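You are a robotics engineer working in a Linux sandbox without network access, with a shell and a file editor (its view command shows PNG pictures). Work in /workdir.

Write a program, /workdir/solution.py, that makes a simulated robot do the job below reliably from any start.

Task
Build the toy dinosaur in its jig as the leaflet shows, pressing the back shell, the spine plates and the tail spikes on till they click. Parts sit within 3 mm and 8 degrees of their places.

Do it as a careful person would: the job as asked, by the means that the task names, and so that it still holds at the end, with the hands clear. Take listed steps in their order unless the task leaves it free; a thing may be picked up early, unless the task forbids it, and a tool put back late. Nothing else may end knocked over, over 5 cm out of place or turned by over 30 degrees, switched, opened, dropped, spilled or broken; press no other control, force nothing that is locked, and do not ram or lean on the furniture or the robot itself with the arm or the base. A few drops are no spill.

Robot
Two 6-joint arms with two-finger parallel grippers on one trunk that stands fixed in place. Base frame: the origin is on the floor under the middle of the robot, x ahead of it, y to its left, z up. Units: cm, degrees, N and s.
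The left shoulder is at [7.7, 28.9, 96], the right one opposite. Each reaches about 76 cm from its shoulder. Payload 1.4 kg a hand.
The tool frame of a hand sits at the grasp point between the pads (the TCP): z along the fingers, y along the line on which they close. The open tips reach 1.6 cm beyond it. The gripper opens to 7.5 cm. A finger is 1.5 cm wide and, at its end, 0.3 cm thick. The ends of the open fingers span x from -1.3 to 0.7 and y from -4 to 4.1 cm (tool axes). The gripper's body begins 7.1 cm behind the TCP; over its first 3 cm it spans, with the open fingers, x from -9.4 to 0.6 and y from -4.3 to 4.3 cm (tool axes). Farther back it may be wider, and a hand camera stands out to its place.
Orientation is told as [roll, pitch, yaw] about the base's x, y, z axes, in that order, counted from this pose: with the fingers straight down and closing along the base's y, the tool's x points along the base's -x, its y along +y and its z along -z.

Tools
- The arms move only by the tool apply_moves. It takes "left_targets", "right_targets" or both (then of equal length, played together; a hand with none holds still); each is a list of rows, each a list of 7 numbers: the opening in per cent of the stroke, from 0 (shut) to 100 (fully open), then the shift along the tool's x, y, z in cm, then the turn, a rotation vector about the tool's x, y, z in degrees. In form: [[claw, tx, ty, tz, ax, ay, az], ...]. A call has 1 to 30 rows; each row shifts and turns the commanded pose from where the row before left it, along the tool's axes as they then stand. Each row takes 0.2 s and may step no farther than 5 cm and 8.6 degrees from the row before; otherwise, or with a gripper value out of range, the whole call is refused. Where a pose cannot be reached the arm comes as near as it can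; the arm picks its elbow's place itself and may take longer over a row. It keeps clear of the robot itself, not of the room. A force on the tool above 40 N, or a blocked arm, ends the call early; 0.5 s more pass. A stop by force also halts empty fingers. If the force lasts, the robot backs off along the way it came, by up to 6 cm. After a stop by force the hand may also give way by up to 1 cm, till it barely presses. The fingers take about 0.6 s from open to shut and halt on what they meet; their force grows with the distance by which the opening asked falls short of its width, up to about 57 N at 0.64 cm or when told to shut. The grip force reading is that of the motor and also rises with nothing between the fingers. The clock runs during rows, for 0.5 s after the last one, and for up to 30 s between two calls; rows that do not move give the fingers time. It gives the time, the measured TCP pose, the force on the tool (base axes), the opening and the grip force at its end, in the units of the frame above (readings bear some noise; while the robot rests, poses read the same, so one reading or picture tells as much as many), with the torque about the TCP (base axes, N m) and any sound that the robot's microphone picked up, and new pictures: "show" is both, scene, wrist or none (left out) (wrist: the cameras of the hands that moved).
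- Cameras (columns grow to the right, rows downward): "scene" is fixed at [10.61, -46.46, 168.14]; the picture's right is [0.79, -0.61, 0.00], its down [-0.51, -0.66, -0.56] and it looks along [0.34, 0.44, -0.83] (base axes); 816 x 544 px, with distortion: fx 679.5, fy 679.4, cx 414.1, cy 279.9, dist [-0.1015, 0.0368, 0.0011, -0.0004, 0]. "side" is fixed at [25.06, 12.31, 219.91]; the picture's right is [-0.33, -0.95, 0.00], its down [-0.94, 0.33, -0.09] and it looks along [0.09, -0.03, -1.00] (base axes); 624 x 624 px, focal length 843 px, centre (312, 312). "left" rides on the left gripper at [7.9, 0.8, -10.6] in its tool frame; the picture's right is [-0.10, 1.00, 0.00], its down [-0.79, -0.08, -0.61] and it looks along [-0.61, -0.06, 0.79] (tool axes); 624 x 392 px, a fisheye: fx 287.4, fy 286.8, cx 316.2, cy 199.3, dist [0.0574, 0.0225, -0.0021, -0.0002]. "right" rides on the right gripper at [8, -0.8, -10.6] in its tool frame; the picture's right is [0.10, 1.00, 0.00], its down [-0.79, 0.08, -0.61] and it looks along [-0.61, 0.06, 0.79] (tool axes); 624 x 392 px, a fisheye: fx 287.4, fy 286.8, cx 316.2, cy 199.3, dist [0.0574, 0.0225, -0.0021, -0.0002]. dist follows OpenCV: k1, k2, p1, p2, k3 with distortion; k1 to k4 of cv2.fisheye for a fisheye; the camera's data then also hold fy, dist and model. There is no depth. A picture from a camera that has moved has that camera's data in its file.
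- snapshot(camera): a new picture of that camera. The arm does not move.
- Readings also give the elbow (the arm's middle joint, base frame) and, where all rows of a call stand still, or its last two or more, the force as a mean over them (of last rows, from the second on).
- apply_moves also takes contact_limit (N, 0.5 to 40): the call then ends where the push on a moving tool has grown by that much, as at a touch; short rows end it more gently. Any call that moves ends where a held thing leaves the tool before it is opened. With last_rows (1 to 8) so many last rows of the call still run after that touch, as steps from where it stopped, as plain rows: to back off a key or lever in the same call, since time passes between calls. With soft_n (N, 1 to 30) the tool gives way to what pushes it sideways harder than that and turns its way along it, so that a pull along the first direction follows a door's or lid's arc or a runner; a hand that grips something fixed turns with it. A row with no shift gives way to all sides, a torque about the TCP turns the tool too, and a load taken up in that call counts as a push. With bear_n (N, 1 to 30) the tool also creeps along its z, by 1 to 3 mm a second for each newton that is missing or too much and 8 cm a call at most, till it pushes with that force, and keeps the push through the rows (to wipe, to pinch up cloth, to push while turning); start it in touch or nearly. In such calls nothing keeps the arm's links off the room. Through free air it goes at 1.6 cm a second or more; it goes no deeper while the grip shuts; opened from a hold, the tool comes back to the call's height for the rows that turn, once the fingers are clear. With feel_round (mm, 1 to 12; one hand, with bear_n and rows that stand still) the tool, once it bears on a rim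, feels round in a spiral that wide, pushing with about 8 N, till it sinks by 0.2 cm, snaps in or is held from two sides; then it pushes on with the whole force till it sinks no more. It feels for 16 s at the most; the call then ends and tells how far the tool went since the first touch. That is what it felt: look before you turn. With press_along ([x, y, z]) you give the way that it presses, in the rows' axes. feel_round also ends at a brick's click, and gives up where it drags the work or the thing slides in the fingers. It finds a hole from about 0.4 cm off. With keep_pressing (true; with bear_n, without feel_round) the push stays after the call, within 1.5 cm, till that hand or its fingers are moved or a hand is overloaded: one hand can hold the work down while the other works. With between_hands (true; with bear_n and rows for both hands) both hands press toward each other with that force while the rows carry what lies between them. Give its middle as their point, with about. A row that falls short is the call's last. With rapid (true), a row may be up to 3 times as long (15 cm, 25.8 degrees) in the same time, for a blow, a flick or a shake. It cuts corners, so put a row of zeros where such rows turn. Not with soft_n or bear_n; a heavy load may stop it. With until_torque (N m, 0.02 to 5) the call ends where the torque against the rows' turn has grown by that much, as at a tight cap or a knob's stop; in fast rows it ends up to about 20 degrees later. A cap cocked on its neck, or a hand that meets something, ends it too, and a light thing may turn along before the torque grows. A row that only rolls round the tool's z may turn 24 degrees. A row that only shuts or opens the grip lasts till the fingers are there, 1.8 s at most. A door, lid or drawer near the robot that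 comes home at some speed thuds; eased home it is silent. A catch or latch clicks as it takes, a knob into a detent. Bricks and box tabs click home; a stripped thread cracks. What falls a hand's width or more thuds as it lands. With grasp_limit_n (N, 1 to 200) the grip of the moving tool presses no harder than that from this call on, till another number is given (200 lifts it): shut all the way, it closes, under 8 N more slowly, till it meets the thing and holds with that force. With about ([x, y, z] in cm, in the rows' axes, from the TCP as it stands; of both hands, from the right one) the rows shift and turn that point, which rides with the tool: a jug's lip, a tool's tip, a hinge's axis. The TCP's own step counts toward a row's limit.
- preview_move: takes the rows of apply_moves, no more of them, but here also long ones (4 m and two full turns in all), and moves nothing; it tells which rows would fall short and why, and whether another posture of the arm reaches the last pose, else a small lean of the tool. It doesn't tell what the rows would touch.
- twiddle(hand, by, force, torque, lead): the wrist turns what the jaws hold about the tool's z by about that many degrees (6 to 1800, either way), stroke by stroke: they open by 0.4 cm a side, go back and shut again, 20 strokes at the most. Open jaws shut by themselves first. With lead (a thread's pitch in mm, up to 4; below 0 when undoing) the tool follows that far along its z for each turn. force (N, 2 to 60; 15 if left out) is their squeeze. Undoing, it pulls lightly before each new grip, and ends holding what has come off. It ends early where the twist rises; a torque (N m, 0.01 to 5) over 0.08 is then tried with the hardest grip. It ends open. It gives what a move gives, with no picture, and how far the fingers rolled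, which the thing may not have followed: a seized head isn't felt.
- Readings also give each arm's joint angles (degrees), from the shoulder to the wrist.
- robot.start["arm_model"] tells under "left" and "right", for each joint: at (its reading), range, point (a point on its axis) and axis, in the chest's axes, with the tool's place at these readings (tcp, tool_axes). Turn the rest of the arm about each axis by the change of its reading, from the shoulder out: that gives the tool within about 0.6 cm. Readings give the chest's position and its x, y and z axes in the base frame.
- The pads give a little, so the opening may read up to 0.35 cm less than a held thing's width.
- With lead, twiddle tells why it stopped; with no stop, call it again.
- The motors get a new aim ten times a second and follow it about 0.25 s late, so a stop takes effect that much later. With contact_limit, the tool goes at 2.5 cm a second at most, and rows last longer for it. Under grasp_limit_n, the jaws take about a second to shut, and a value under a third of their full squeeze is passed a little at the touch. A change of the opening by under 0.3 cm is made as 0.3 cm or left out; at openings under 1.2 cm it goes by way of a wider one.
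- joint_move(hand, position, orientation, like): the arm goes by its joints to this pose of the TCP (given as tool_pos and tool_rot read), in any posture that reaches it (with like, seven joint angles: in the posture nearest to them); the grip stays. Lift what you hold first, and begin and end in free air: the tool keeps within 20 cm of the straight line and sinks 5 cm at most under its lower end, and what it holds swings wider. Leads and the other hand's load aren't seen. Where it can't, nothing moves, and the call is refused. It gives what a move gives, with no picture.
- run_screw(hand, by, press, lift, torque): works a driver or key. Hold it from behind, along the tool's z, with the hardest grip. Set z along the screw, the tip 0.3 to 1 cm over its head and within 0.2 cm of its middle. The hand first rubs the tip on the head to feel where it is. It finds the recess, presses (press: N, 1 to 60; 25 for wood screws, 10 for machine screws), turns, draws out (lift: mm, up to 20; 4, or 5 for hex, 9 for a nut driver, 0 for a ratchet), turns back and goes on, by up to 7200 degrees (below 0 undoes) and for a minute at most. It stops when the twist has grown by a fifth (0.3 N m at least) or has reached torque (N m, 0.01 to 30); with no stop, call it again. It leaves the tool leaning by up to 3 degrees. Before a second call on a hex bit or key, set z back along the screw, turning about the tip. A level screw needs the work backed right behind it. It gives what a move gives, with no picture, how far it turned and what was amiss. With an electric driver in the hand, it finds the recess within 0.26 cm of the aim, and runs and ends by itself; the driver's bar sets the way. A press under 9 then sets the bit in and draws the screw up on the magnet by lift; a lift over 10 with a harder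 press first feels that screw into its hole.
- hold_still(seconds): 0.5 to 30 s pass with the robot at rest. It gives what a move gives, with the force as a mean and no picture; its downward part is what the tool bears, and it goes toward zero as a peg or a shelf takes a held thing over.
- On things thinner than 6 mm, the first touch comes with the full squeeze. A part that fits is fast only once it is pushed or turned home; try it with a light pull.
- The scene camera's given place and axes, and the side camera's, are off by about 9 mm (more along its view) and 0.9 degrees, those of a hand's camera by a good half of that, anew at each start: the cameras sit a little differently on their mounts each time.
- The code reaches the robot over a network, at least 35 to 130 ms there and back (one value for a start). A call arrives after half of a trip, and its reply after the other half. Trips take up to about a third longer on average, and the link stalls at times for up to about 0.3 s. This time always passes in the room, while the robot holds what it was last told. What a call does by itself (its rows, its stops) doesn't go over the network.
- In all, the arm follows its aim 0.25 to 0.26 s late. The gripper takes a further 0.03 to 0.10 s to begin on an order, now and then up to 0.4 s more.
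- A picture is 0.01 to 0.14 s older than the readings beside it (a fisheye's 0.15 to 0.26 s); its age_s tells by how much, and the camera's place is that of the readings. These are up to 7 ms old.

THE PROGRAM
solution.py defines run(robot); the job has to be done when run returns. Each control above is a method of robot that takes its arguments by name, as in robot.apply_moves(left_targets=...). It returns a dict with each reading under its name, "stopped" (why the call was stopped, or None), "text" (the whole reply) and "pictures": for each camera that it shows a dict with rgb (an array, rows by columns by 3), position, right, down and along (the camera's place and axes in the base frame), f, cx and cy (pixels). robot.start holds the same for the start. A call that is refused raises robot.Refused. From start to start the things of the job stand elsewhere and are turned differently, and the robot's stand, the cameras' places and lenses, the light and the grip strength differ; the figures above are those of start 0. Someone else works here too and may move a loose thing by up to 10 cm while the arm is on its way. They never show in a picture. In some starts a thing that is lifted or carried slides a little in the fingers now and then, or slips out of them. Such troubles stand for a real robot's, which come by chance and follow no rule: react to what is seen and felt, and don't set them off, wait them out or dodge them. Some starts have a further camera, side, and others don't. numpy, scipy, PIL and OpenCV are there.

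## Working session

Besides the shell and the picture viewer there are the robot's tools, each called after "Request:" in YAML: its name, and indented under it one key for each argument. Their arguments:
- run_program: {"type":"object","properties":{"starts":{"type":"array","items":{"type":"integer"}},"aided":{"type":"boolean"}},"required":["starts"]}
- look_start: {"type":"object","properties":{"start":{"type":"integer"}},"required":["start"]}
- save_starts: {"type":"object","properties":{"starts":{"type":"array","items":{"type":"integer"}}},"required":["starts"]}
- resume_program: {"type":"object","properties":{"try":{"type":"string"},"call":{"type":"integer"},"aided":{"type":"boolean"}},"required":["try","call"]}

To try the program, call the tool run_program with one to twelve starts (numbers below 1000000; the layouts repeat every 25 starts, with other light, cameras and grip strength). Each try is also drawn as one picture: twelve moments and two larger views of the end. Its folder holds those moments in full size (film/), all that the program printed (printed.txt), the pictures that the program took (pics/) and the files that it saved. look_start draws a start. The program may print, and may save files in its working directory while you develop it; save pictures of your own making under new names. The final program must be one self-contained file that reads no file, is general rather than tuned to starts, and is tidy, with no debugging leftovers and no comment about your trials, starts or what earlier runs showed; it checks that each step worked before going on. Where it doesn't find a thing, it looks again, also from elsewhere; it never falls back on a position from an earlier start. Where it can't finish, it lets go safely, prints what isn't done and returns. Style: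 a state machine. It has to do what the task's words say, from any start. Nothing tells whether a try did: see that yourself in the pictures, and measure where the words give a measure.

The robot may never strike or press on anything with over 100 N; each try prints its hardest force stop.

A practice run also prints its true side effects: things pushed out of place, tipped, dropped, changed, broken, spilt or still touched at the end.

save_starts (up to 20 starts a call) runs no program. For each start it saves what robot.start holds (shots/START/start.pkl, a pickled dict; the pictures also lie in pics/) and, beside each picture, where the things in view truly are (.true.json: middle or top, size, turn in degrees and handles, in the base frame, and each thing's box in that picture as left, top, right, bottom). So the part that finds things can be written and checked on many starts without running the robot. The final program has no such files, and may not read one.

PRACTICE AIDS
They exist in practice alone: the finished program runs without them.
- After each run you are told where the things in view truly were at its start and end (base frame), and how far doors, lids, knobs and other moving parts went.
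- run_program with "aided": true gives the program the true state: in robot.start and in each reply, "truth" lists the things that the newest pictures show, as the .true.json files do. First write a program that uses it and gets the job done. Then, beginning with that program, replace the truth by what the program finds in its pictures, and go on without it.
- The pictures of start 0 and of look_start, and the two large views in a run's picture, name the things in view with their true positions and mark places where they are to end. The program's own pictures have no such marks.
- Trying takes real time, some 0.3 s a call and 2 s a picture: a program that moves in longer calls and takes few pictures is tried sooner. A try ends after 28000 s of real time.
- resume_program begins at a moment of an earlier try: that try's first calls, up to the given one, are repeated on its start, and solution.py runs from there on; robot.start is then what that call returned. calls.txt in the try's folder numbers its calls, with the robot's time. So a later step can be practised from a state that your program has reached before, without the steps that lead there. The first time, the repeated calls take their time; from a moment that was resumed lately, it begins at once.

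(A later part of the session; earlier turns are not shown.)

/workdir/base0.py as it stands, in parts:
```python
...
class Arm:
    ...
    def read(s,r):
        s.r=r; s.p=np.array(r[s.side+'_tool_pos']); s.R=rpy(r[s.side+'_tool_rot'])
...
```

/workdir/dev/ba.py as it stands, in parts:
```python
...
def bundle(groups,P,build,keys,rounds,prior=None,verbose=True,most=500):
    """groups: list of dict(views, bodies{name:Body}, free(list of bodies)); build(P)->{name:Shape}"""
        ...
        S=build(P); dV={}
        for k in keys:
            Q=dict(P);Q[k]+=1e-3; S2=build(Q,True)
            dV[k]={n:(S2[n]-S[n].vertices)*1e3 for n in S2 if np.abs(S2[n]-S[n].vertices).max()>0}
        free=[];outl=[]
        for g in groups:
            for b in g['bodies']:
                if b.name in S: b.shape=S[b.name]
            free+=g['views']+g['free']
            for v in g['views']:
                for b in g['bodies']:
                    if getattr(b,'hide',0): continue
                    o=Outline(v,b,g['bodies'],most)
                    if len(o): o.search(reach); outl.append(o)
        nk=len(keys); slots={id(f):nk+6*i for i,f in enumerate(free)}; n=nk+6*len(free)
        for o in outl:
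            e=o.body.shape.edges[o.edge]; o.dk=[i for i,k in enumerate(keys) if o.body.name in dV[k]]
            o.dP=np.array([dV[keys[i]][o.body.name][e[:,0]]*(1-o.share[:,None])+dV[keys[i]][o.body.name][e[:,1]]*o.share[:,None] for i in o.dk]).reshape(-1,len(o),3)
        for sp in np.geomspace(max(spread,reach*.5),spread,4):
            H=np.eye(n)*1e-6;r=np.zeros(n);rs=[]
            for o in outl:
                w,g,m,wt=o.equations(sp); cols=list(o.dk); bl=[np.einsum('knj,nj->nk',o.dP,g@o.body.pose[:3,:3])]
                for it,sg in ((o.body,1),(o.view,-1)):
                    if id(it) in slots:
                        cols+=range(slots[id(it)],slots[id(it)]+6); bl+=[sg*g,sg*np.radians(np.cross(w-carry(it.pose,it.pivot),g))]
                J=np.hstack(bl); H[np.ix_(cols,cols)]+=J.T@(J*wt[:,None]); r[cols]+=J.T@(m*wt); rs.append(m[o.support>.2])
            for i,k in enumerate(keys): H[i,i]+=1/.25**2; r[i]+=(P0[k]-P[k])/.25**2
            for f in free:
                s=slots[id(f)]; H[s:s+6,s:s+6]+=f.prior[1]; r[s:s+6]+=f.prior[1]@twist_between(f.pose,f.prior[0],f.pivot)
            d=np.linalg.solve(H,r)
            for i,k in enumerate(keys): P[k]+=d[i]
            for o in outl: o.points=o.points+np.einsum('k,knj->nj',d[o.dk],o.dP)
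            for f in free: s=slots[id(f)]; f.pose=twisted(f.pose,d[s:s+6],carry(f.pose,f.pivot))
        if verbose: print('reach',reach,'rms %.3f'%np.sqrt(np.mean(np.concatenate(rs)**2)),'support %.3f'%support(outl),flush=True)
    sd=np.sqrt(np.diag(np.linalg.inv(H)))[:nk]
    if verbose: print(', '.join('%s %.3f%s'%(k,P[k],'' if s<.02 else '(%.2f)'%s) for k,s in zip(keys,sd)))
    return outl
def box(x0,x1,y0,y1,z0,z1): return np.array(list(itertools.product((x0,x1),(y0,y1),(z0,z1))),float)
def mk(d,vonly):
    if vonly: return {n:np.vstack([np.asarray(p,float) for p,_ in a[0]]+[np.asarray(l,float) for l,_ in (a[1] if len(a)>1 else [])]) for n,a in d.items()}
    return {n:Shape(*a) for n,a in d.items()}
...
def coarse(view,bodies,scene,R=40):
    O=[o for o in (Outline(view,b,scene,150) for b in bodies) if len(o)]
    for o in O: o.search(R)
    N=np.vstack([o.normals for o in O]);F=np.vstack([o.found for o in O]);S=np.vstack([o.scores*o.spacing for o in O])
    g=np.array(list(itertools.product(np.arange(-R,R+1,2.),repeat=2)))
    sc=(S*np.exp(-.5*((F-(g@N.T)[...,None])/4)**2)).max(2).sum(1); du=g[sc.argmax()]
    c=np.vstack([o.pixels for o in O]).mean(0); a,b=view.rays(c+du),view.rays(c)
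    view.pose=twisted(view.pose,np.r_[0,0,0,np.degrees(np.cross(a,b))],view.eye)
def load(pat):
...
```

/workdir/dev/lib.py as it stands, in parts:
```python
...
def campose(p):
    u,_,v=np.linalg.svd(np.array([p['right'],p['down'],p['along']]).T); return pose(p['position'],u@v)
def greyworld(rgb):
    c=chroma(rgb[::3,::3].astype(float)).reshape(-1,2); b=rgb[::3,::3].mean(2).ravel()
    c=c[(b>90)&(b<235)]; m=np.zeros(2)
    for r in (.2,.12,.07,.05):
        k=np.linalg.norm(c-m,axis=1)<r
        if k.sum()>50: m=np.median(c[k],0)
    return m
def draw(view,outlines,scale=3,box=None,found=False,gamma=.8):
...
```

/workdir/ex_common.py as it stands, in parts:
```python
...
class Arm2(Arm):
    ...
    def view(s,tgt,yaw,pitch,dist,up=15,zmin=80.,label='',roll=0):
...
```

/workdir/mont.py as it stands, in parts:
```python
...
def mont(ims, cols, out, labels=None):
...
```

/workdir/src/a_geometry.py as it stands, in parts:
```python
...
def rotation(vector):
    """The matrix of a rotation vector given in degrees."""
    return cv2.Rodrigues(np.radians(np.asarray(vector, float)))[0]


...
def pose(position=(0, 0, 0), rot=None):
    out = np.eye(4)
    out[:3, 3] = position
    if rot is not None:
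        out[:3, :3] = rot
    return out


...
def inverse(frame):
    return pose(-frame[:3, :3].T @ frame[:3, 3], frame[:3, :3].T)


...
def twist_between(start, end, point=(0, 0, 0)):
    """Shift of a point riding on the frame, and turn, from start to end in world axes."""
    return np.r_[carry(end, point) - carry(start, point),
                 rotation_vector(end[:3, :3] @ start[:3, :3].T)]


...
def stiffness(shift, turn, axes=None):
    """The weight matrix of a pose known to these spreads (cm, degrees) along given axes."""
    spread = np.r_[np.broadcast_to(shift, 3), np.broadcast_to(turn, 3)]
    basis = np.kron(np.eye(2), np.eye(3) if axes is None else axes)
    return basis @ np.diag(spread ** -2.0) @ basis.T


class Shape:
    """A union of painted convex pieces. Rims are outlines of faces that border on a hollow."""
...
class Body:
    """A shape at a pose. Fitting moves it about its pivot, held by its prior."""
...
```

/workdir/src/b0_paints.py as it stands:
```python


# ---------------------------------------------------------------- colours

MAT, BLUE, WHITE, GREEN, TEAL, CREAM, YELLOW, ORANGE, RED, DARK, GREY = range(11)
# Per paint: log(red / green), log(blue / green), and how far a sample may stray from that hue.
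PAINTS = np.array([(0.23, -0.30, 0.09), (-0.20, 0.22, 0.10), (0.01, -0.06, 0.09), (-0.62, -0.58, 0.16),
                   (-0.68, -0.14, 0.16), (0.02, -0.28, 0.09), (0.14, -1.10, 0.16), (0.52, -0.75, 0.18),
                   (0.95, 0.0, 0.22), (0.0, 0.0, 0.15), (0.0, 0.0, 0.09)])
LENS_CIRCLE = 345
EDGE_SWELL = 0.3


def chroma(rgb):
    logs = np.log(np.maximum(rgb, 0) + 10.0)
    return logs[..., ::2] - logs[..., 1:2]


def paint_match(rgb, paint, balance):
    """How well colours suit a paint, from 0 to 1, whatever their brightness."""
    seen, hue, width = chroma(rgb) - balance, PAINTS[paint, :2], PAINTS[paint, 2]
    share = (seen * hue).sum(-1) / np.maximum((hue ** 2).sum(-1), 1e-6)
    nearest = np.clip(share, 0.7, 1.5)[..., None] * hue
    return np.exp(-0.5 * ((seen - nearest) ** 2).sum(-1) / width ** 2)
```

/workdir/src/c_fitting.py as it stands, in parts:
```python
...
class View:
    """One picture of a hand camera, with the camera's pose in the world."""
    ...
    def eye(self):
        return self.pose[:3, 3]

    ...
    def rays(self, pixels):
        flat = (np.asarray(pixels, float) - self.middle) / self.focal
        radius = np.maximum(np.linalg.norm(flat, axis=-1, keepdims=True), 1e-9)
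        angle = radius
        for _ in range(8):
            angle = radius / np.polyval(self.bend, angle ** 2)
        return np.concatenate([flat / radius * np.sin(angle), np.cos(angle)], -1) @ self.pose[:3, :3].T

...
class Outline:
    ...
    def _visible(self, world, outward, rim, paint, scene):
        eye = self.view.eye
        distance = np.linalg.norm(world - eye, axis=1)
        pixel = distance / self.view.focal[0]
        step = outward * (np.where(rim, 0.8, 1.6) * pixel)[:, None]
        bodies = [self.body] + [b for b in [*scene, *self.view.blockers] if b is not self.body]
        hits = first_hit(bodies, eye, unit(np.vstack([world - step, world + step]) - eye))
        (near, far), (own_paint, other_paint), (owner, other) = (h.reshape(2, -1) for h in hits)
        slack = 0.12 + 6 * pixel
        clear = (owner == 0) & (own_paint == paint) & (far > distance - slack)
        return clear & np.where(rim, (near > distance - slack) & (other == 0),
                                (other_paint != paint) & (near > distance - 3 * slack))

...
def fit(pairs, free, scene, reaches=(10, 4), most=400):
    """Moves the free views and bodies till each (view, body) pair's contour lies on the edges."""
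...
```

View /workdir/v/a.png

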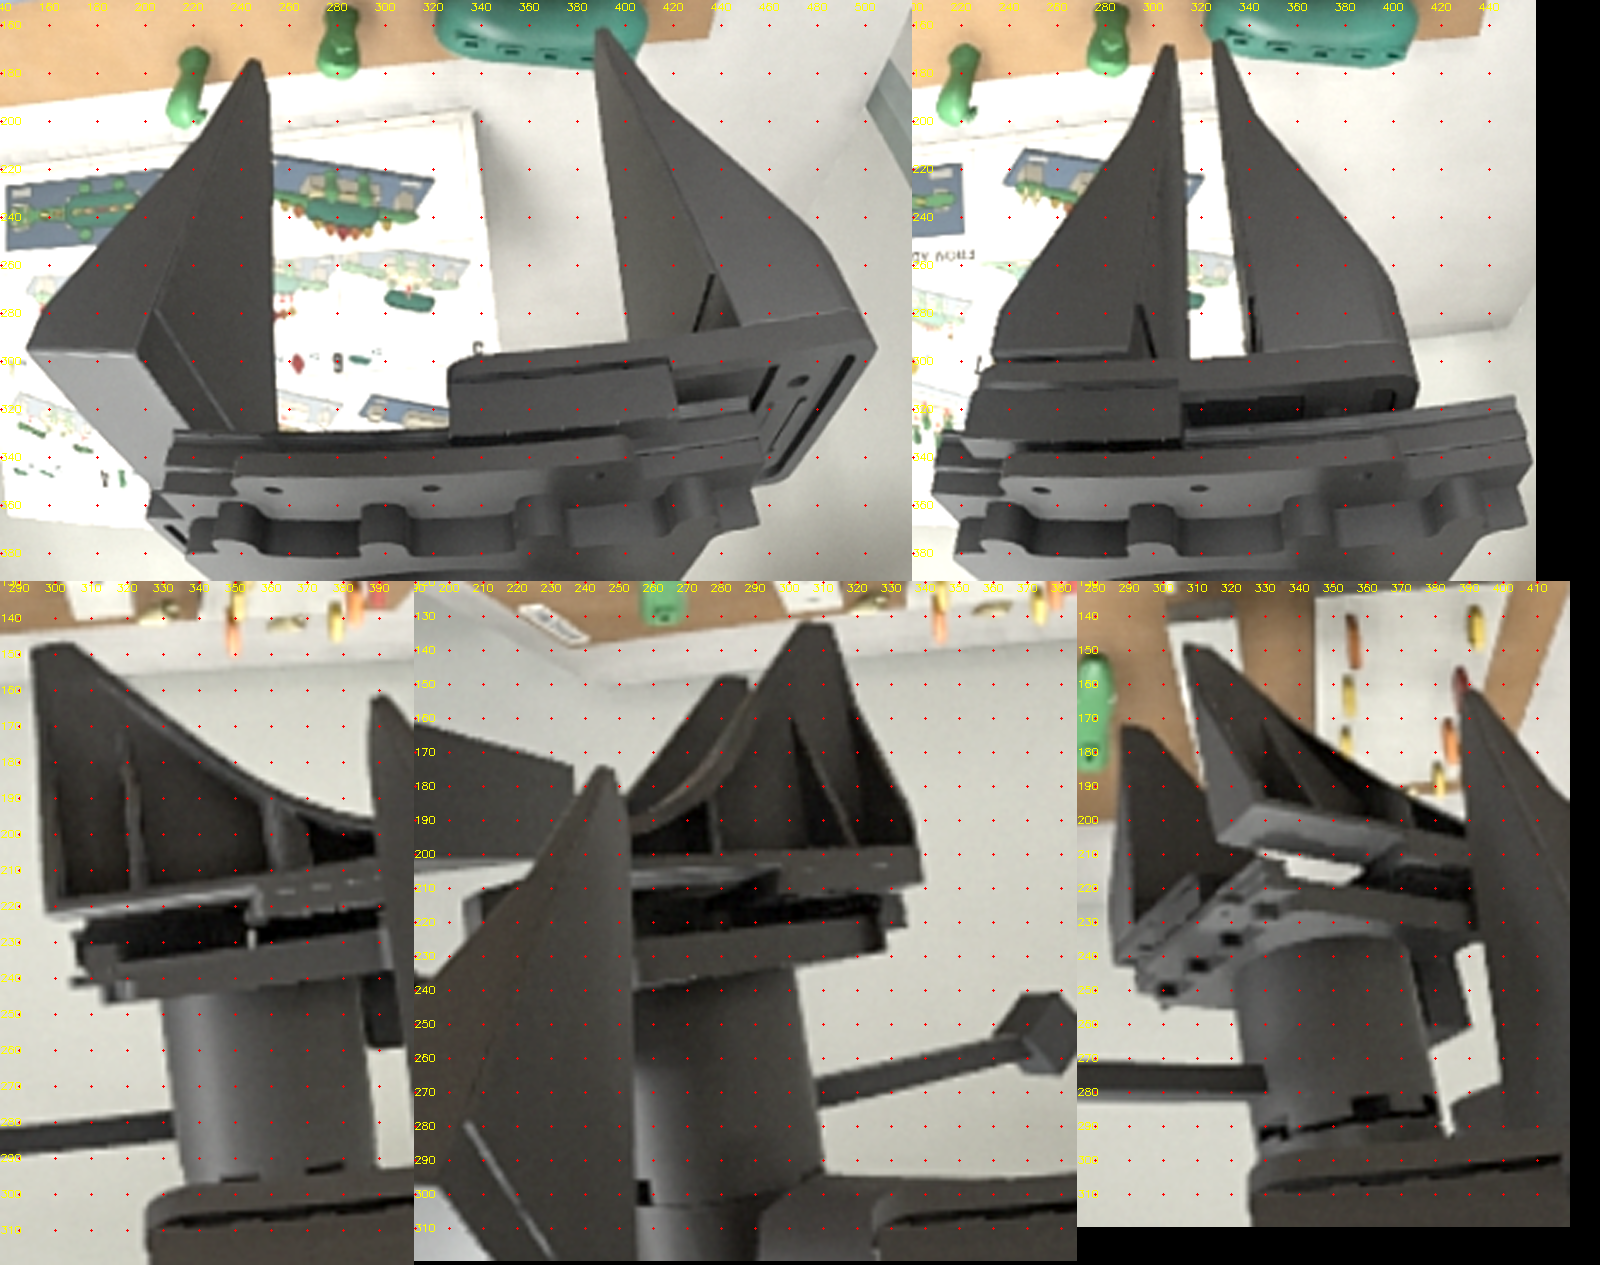

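```bash
cd /workdir; python3 - <<'E'
import re
s=open('src/c_fitting.py').read()
s=s.replace("np.where(rim, (near > distance - slack) & (other == 0),","np.where(rim, (near > distance - slack) & (other == 0) & (other_paint == paint),")
open('src/c_fitting.py','w').write(s)
s=open('src/b0_paints.py').read()
s=s.replace("""    return np.exp(-0.5 * ((seen - nearest) ** 2).sum(-1) / width ** 2)""","""    match = np.exp(-0.5 * ((seen - nearest) ** 2).sum(-1) / width ** 2)
    return np.where(paint == DARK, match * np.clip((135 - rgb.mean(-1)) / 40, 0, 1), match)""")
open('src/b0_paints.py','w').write(s)
s=open('dev/ba.py').read()
s=s.replace("free+=g['views']+g['free']","free+=[v for v in g['views'] if not hasattr(v,'rig') and not hasattr(v,'fixed')]+g['free']")
s=s.replace("((o.body,1),(o.view,-1))","((o.body,1),(getattr(o.view,'rig',o.view),-1))")
s=s.replace("        if verbose: print('reach'","""            for o in outl:
                if hasattr(o.view,'rig'): o.view.pose=o.view.rig.pose
        if verbose: print('reach'""")
s+='''
def toolpose(r,side):
    a=r[side+'_tool_rot']; return pose(r[side+'_tool_pos'],rotation(Z*a[2])@rotation(Y*a[1])@rotation(X*a[0])@np.diag([-1.,1,-1]))
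'''
open('dev/ba.py','w').write(s)
E
cat > dev/m_finger.py <<'E'
from ba import *
ZS=[1.6,1.45,.8,0,-1,-2,-3,-4,-4.6]
P={}
for i,(xf,xb,t) in enumerate(zip([.55]+[.65]*8,[-.2,-.35,-.95,-1.65,-2.6,-3.7,-5.1,-7.3,-9],[.2,.3,.45,.65,1.05,1.45,1.85,2.1,2.15])):
    P[f'b{i}']=xb;P[f't{i}']=t;P[f'u{i}']=t*.9
P.update(f0=.55,f1=.65,f8=.65,zb=-5.1)
def build(P,vonly=False):
    rings=[]
    for i,z in enumerate(ZS):
        xf=P['f0'] if i==0 else P['f1']+(P['f8']-P['f1'])*(z-ZS[1])/(ZS[8]-ZS[1])
        rings.append(np.array([(xf,0,z),(xf,P[f't{i}'],z),(P[f'b{i}'],P[f'u{i}'],z),(P[f'b{i}'],0,z)]))
    pcs=[np.vstack(rings[i:i+2]) for i in range(8)]
    pcs.append(np.vstack([rings[-1],rings[-1]*[1,1,0]+[0,0,P['zb']]]))
    return mk(dict(fa=([(p,DARK) for p in pcs],),fb=([(p*[1,-1,1],DARK) for p in pcs],)),vonly)
PALM=Shape([(box(-9.4,.6,-4.3,4.3,-8,-5.3),DARK),(box(-.5,.7,-3,5,-5.5,-4.55),DARK)])
def fingers(S,w,T=np.eye(4)):
    b=Body(PALM,T,'palm'); b.hide=1
    return [Body(S['fa'],T@pose((0,w/2,0)),'fa'),Body(S['fb'],T@pose((0,-w/2,0)),'fb'),b]
if __name__=='__main__':
    S=build(P); G=[]
    for side in ('left','right'):
        V=load(f'007_start11/x*own{side}.pkl')[:6]
        for v in V:
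            v.pose=inverse(toolpose(v.r,side))@v.pose; v.prior=(v.pose.copy(),stiffness(.3,.4))
            if v is not V[0]: v.rig=V[0]; v.pose=V[0].pose
            G.append(dict(views=[v],bodies=fingers(S,v.r[side+'_width']),free=[]))
    # start pictures of all layouts
    SV=[]
    for s in range(25):
        d=pickle.load(open(f'../shots/{s}/start.pkl','rb'))
        for side in ('left','right'):
            p=d['pictures'][side]; v=View(p,inverse(toolpose(d,side))@campose(p),greyworld(p['rgb'])); v.prior=(v.pose.copy(),stiffness(.3,.35)); SV.append(v)
            G.append(dict(views=[v],bodies=fingers(S,d[side+'_width']),free=[]))
    for g in G:
        v=g['views'][0]
        if not hasattr(v,'rig'): fit([(v,b) for b in g['bodies'][:2]],[v],g['bodies'],(20,10))
        else: v.pose=v.rig.pose
    O=bundle(G,P,build,list(P),[(14,3),(10,2),(6,1.2),(4,.8),(4,.8)],most=200)
    E=np.array([twist_between(v.prior[0],v.pose) for v in SV]); print(E.mean(0),E.std(0),np.abs(E).max(0))
    print([twist_between(g['views'][0].prior[0],g['views'][0].pose) for g in (G[0],G[6])])
    V=[g['views'][0] for g in G]
    mont([draw(v,[o for o in O if o.view is v],2,(140,145,520,330)) for v in (V[0],V[4],V[8],V[20])],2,'../v/a.png')
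    pickle.dump((P,V[0].pose,V[6].pose),open('finger1.pkl','wb'))
E
cd dev; time python3 m_finger.py
```

```text
reach 14 rms 0.988 support 0.715
reach 10 rms 0.725 support 0.700
reach 6 rms 0.543 support 0.667
reach 4 rms 0.427 support 0.625
reach 4 rms 0.436 support 0.616
b0 0.057(0.05), t0 0.601(0.16), u0 0.180(0.25), b1 -0.605(0.04), t1 0.264, u1 1.083, b2 -1.199(0.04), t2 0.410, u2 0.209(0.13), b3 -1.899(0.04), t3 0.596, u3 1.476, b4 -2.526(0.04), t4 0.795, u4 1.572(0.23), b5 -3.164(0.04), t5 1.249, u5 1.769(0.23), b6 -5.099(0.25), t6 1.725, u6 1.664(0.25), b7 -7.299(0.25), t7 2.181, u7 1.891(0.25), b8 -8.931(0.25), t8 2.531, u8 1.465(0.04), f0 0.428(0.04), f1 0.527(0.04), f8 0.259(0.04), zb -5.413
[ 0.047 -0.03  -0.053 -0.075 -0.254 -0.025] [0.513 0.355 0.551 0.402 0.28  0.294] [1.641 0.903 1.638 0.981 0.989 0.634]
[array([ 0.662, -0.034, -0.568, -0.076, -0.868,  0.251]), array([ 0.073, -0.41 ,  0.295, -0.308, -0.694,  0.164])]
real	0m5.083s
user	0m4.833s
sys	0m0.227s
```

View /workdir/v/a.png

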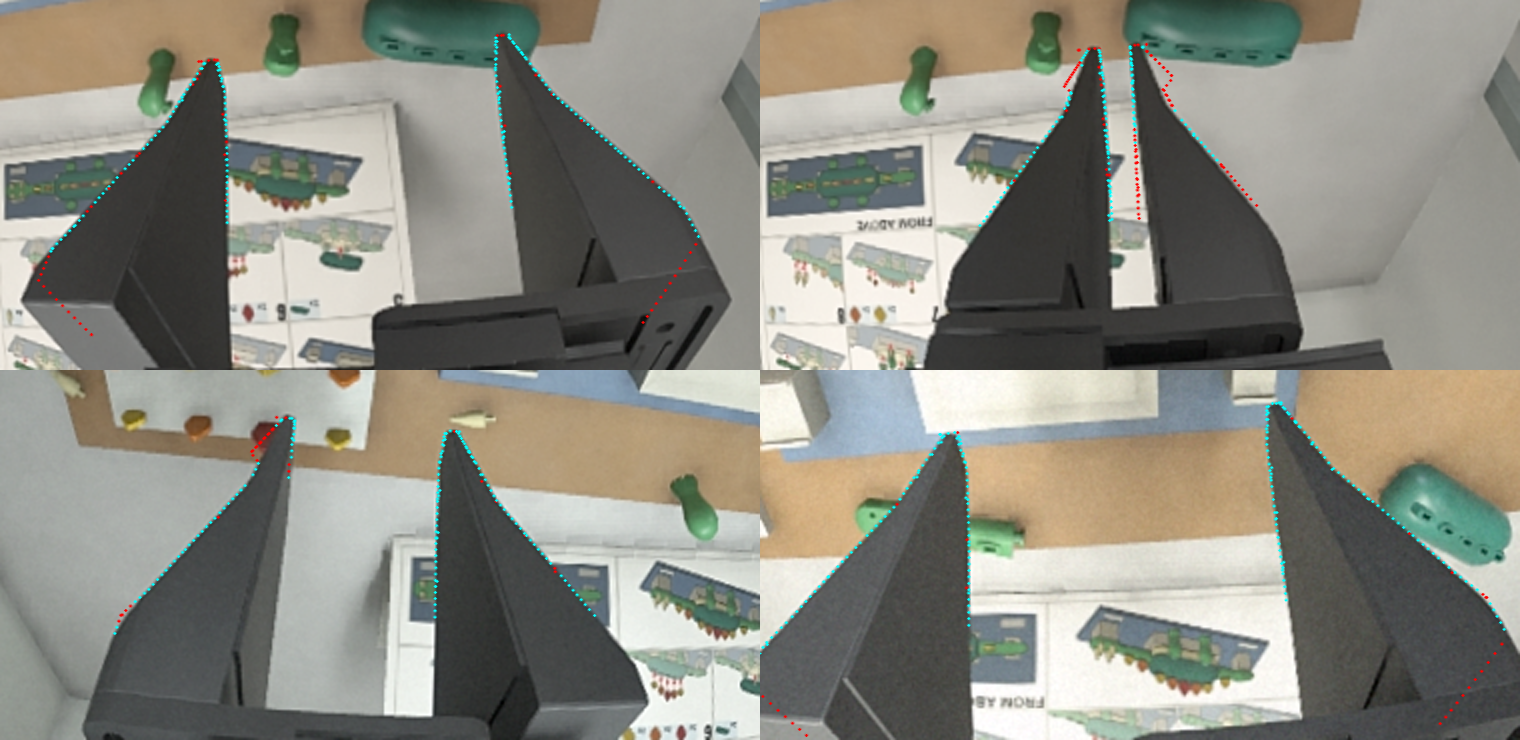

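```bash
cd /workdir/dev; python3 - <<'E'
from ba import *
V=load('007_start11/x*ownleft.pkl')
for v in V: v.pose=inverse(toolpose(v.r,'left'))@v.pose
def tri(a,b,s):
    A=np.zeros((3,3));B=np.zeros(3)
    for v,uv in ((V[0],a),(V[4],b)):
        d=v.rays(uv);M=np.eye(3)-np.outer(d,d);A+=M;B+=M@(v.eye-Y*s*v.r['left_width']/2)
    return np.linalg.solve(A,B)
for n,a,b,s in (('tipL',(245,174),(307,168),-1),('tipR',(390,161),(327,167),1),('baseL',(151,295),(234,301),-1),('baseR',(493,279),(403,292),1),('baseR2',(505,295),(410,309),1),('kinkR',(481,248),(398,261),1),('slotR',(436,264),(341.5,273),1),('slotL',(204,279),(295,277),-1),('kink2R',(415,189),(342,197),1),('barR',(327,303),(229,305),1)): print(n,tri(a,b,s))
E
```

```text
tipL [ 0.084 -0.056  2.125]
tipR [0.07  0.161 2.175]
baseL [-0.065 -2.352 -5.497]
baseR [-0.285  2.434 -5.419]
baseR2 [-0.114  2.481 -6.203]
kinkR [-0.216  2.516 -4.071]
slotR [-0.037  0.454 -4.613]
slotL [ 0.028 -0.304 -4.715]
kink2R [ 0.141  0.745 -0.536]
barR [-0.272 -3.399 -5.618]
```

```bash
cd /workdir/dev; python3 - <<'E'
s=open('m_finger.py').read()
a=s.index('ZS=');b=s.index("PALM=")
s=s[:a]+'''ZS=[1.6,1.45,.8,0,-1.1,-2,-3,-4,-4.6,-6]
P={}
for i,(xb,t) in enumerate(zip([-.2,-.5,-1.2,-1.9,-2.8,-3.7,-5.1,-7.3,-9,-9.3],[.2,.28,.4,.53,.73,1.15,1.65,2.15,2.45,2.45])):
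    P[f'b{i}']=xb;P[f't{i}']=t
P.update(f0=.5,f1=.6,f8=.6,zb=-6.75)
def build(P,vonly=False):
    rings=[]
    for i,z in enumerate(ZS):
        xf=P['f0'] if i==0 else P['f1']+(P['f8']-P['f1'])*(z-ZS[1])/(ZS[9]-ZS[1])
        rings.append(np.array([(xf,0,z),(xf,P[f't{i}'],z),(P[f'b{i}'],P[f't{i}'],z),(P[f'b{i}'],0,z)]))
    pcs=[np.vstack(rings[i:i+2]) for i in range(9)]
    pcs.append(np.vstack([rings[-1],rings[-1]*[1,1,0]+[0,0,P['zb']]]))
    return mk(dict(fa=([(p,DARK) for p in pcs],),fb=([(p*[1,-1,1],DARK) for p in pcs],)),vonly)
'''+s[b:]
s=s.replace("PALM=Shape([(box(-9.4,.6,-4.3,4.3,-8,-5.3),DARK),(box(-.5,.7,-3,5,-5.5,-4.55),DARK)])","PALM=Shape([(box(-9.4,.6,-4.4,4.4,-10,-6.9),DARK),(box(-1,.75,-2.5,5,-7,-5.9),DARK)])")
s=s.replace("    O=bundle(","""    GV=load('007_start11/x*grip.pkl'); ML=G[0]['views'][0].pose
    for v in GV:
        v.pose=inverse(toolpose(v.r,'right'))@v.pose; v.balance=G[0]['views'][0].balance
        v.blockers=fingers(S,7.49,v.pose@inverse(ML)); B=fingers(S,4.49)
        coarse(v,B[:2],B,40); v.prior=(v.pose.copy(),stiffness(1.5,4))
        for k in range(2):
            v.blockers=fingers(S,7.49,v.pose@inverse(ML)); fit([(v,b) for b in B[:2]],[v],B,(14,8))
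        v.blockers=fingers(S,7.49,v.pose@inverse(ML))
        G.append(dict(views=[v],bodies=B,free=[]))
    O=bundle(""")
s=s.replace("for v in (V[0],V[4],V[8],V[20])],2","for v in (V[0],V[4],V[8],V[20])]+[draw(v,[o for o in O if o.view is v],2,(140,125,520,290)) for v in GV[:1]+GV[2:]],2")
s=s.replace("[(14,3),(10,2),(6,1.2),(4,.8),(4,.8)]","[(10,2),(6,1.5),(6,1.2),(4,.8),(4,.8)]")
open('m_finger.py','w').write(s)
E
python3 m_finger.py
```

```text
reach 10 rms 0.861 support 0.706
reach 6 rms 0.675 support 0.701
reach 6 rms 0.607 support 0.673
reach 4 rms 0.474 support 0.618
reach 4 rms 0.477 support 0.615
b0 -0.099(0.05), t0 0.037(0.04), b1 -0.696(0.04), t1 0.295, b2 -1.274(0.04), t2 0.402, b3 -1.969(0.04), t3 0.556, b4 -2.656(0.04), t4 0.758, b5 -3.237(0.04), t5 1.127, b6 -3.814(0.04), t6 1.570, b7 -4.821(0.09), t7 1.980, b8 -8.884(0.25), t8 2.317, b9 -9.290(0.25), t9 2.475, f0 0.273(0.04), f1 0.387(0.04), f8 0.383(0.04), zb -6.959
[-0.009 -0.031  0.004 -0.079 -0.637 -0.039] [0.5   0.463 0.547 0.785 0.254 0.858] [1.635 1.113 1.551 1.334 1.291 1.345]
[array([ 0.614,  0.011, -0.566,  0.026, -1.235,  0.402]), array([ 0.039, -0.421,  0.294, -0.202, -1.176, -0.045])]
```

View /workdir/v/a.png

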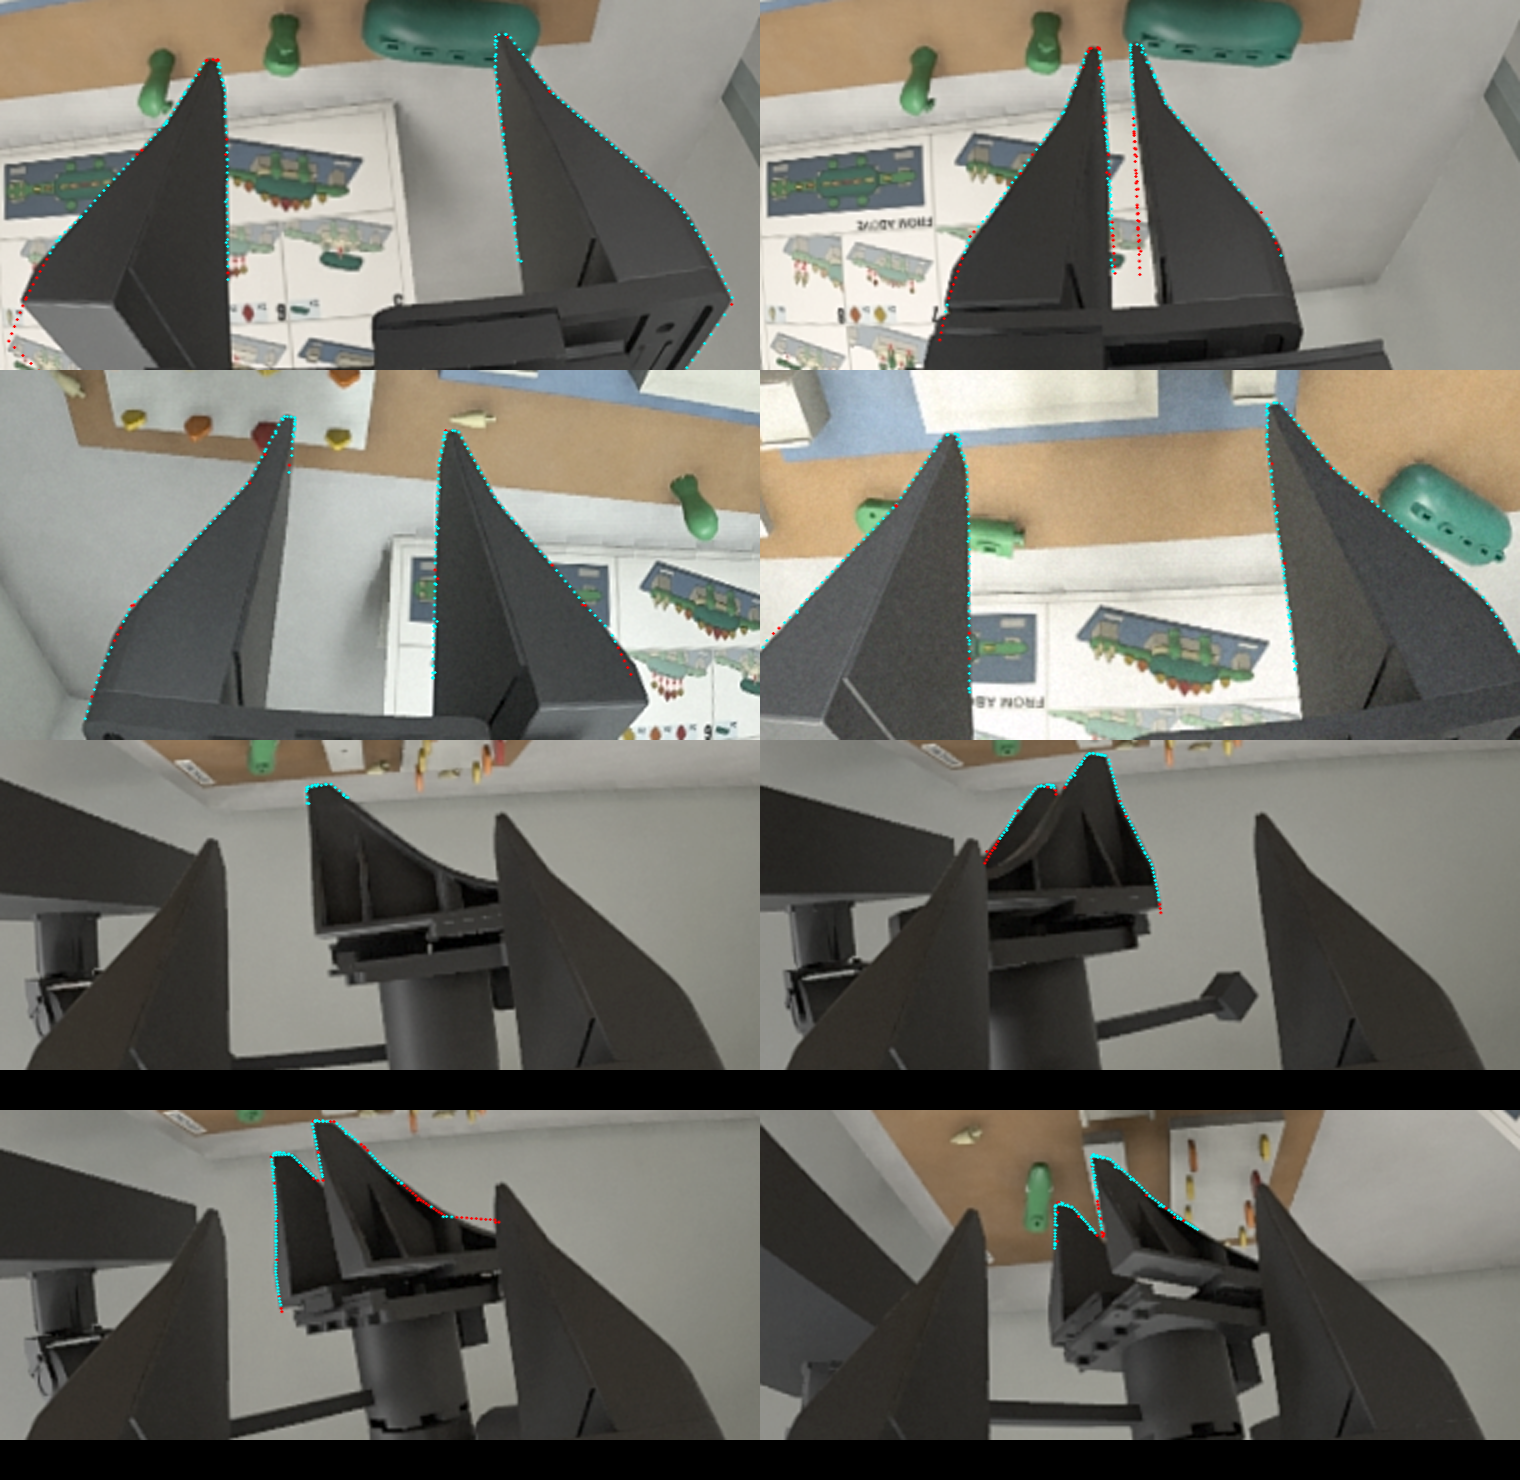

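```bash
cd /workdir/dev; python3 - <<'E'
s=open('m_finger.py').read()
a=s.index('ZS=');b=s.index("PALM=")
s=s[:a]+'''ZS=[1.6,1.45,.8,0,-1.1,-2,-3,-4,-4.6,-6]
P={}
for i,(xb,t) in enumerate(zip([-.3,-.6,-1.2,-1.9,-2.7,-3.3,-3.9,-4.9,-5.8,-9.3],[.2,.28,.4,.53,.75,1.15,1.6,2.05,2.35,2.45])):
    P[f'b{i}']=xb
P.update(f0=.45,f1=.55,f8=.55,z4=-1.1,z8=-4.6,z9=-6,t0=.2,t1=.29,t4=.75,t8=2.35,t9=2.45,i1=.01,i4=.05,i9=.15,j1=.01,j4=.05,j9=.15,dy=0,dx=0,dz=0)
def rings_of(P):
    z4,z8=P['z4'],P['z8']
    zs=[1.6,1.45,1.45+(z4-1.45)/3,1.45+(z4-1.45)*2/3,z4,z4+(z8-z4)/4,z4+(z8-z4)/2,z4+(z8-z4)*.75,z8,P['z9']]
    def f(z,ks,vs): return np.interp(-z,[-zs[k] for k in ks],[P[v] for v in vs])
    rings=[]
    for i,z in enumerate(zs):
        xf=f(z,(0,1,9),('f0','f1','f8')); t=f(z,(0,1,4,8,9),('t0','t1','t4','t8','t9'))
        rings.append(np.array([(xf,f(z,(1,4,9),('i1','i4','i9')),z),(xf,t,z),(P[f'b{i}'],t,z),(P[f'b{i}'],f(z,(1,4,9),('j1','j4','j9')),z)]))
    return rings
def build(P,vonly=False):
    rings=rings_of(P)
    pcs=[np.vstack(rings[i:i+2]) for i in range(9)]
    return mk(dict(fa=([(p,DARK) for p in pcs],),fb=([(p*[1,-1,1]+[P['dx'],P['dy'],P['dz']],DARK) for p in pcs],)),vonly)
'''+s[b:]
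s=s.replace("(box(-1,.75,-2.5,5,-7,-5.9),DARK)","(box(-9,.8,-6.4,6.4,-7,-5.8),DARK)")
s=s.replace("[(10,2),(6,1.5),(6,1.2),(4,.8),(4,.8)]","[(8,2),(6,1.5),(6,1.2),(4,.8),(4,.8),(4,.8)]")
s=s.replace("for v in (V[0],V[4],V[8],V[20])]+[draw(v,[o for o in O if o.view is v],2,(140,125,520,290)) for v in GV[:1]+GV[2:]],2","for v in (V[0],V[4],V[8],V[20])],2")
s=s.replace("if __name__=='__main__':\n","if __name__=='__main__':\n  if 1:\n").replace("\n  if 1:\n","\n")
open('m_finger.py','w').write(s)
E
python3 m_finger.py
```

```text
reach 8 rms 0.628 support 0.787
reach 6 rms 0.554 support 0.772
reach 6 rms 0.522 support 0.751
reach 4 rms 0.418 support 0.698
reach 4 rms 0.421 support 0.665
reach 4 rms 0.442 support 0.658
b0 0.916(0.06), b1 -0.110(0.04), b2 -1.090(0.04), b3 -1.777(0.04), b4 -2.347(0.04), b5 -3.201(0.04), b6 -4.061(0.04), b7 -4.894(0.05), b8 -6.027(0.08), b9 -9.234(0.15), f0 0.306(0.04), f1 0.365(0.04), f8 0.490(0.04), z4 -0.949, z8 -4.631, z9 -6.030(0.12), t0 -0.171(0.04), t1 0.367(0.04), t4 0.703(0.04), t8 2.167(0.04), t9 2.647(0.05), i1 -0.038(0.04), i4 -0.024(0.04), i9 0.439(0.04), j1 -0.041(0.04), j4 -0.008(0.04), j9 0.359(0.04), dy 0.033(0.07), dx -0.008, dz 0.001
[ 0.026  0.001 -0.161 -0.036 -0.478  0.   ] [0.493 0.35  0.549 0.399 0.263 0.354] [1.605 0.925 1.727 0.938 1.147 0.737]
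[array([ 0.543,  0.014, -0.712, -0.003, -0.686,  0.385]), array([-0.052, -0.421,  0.127, -0.25 , -0.46 , -0.138])]
```

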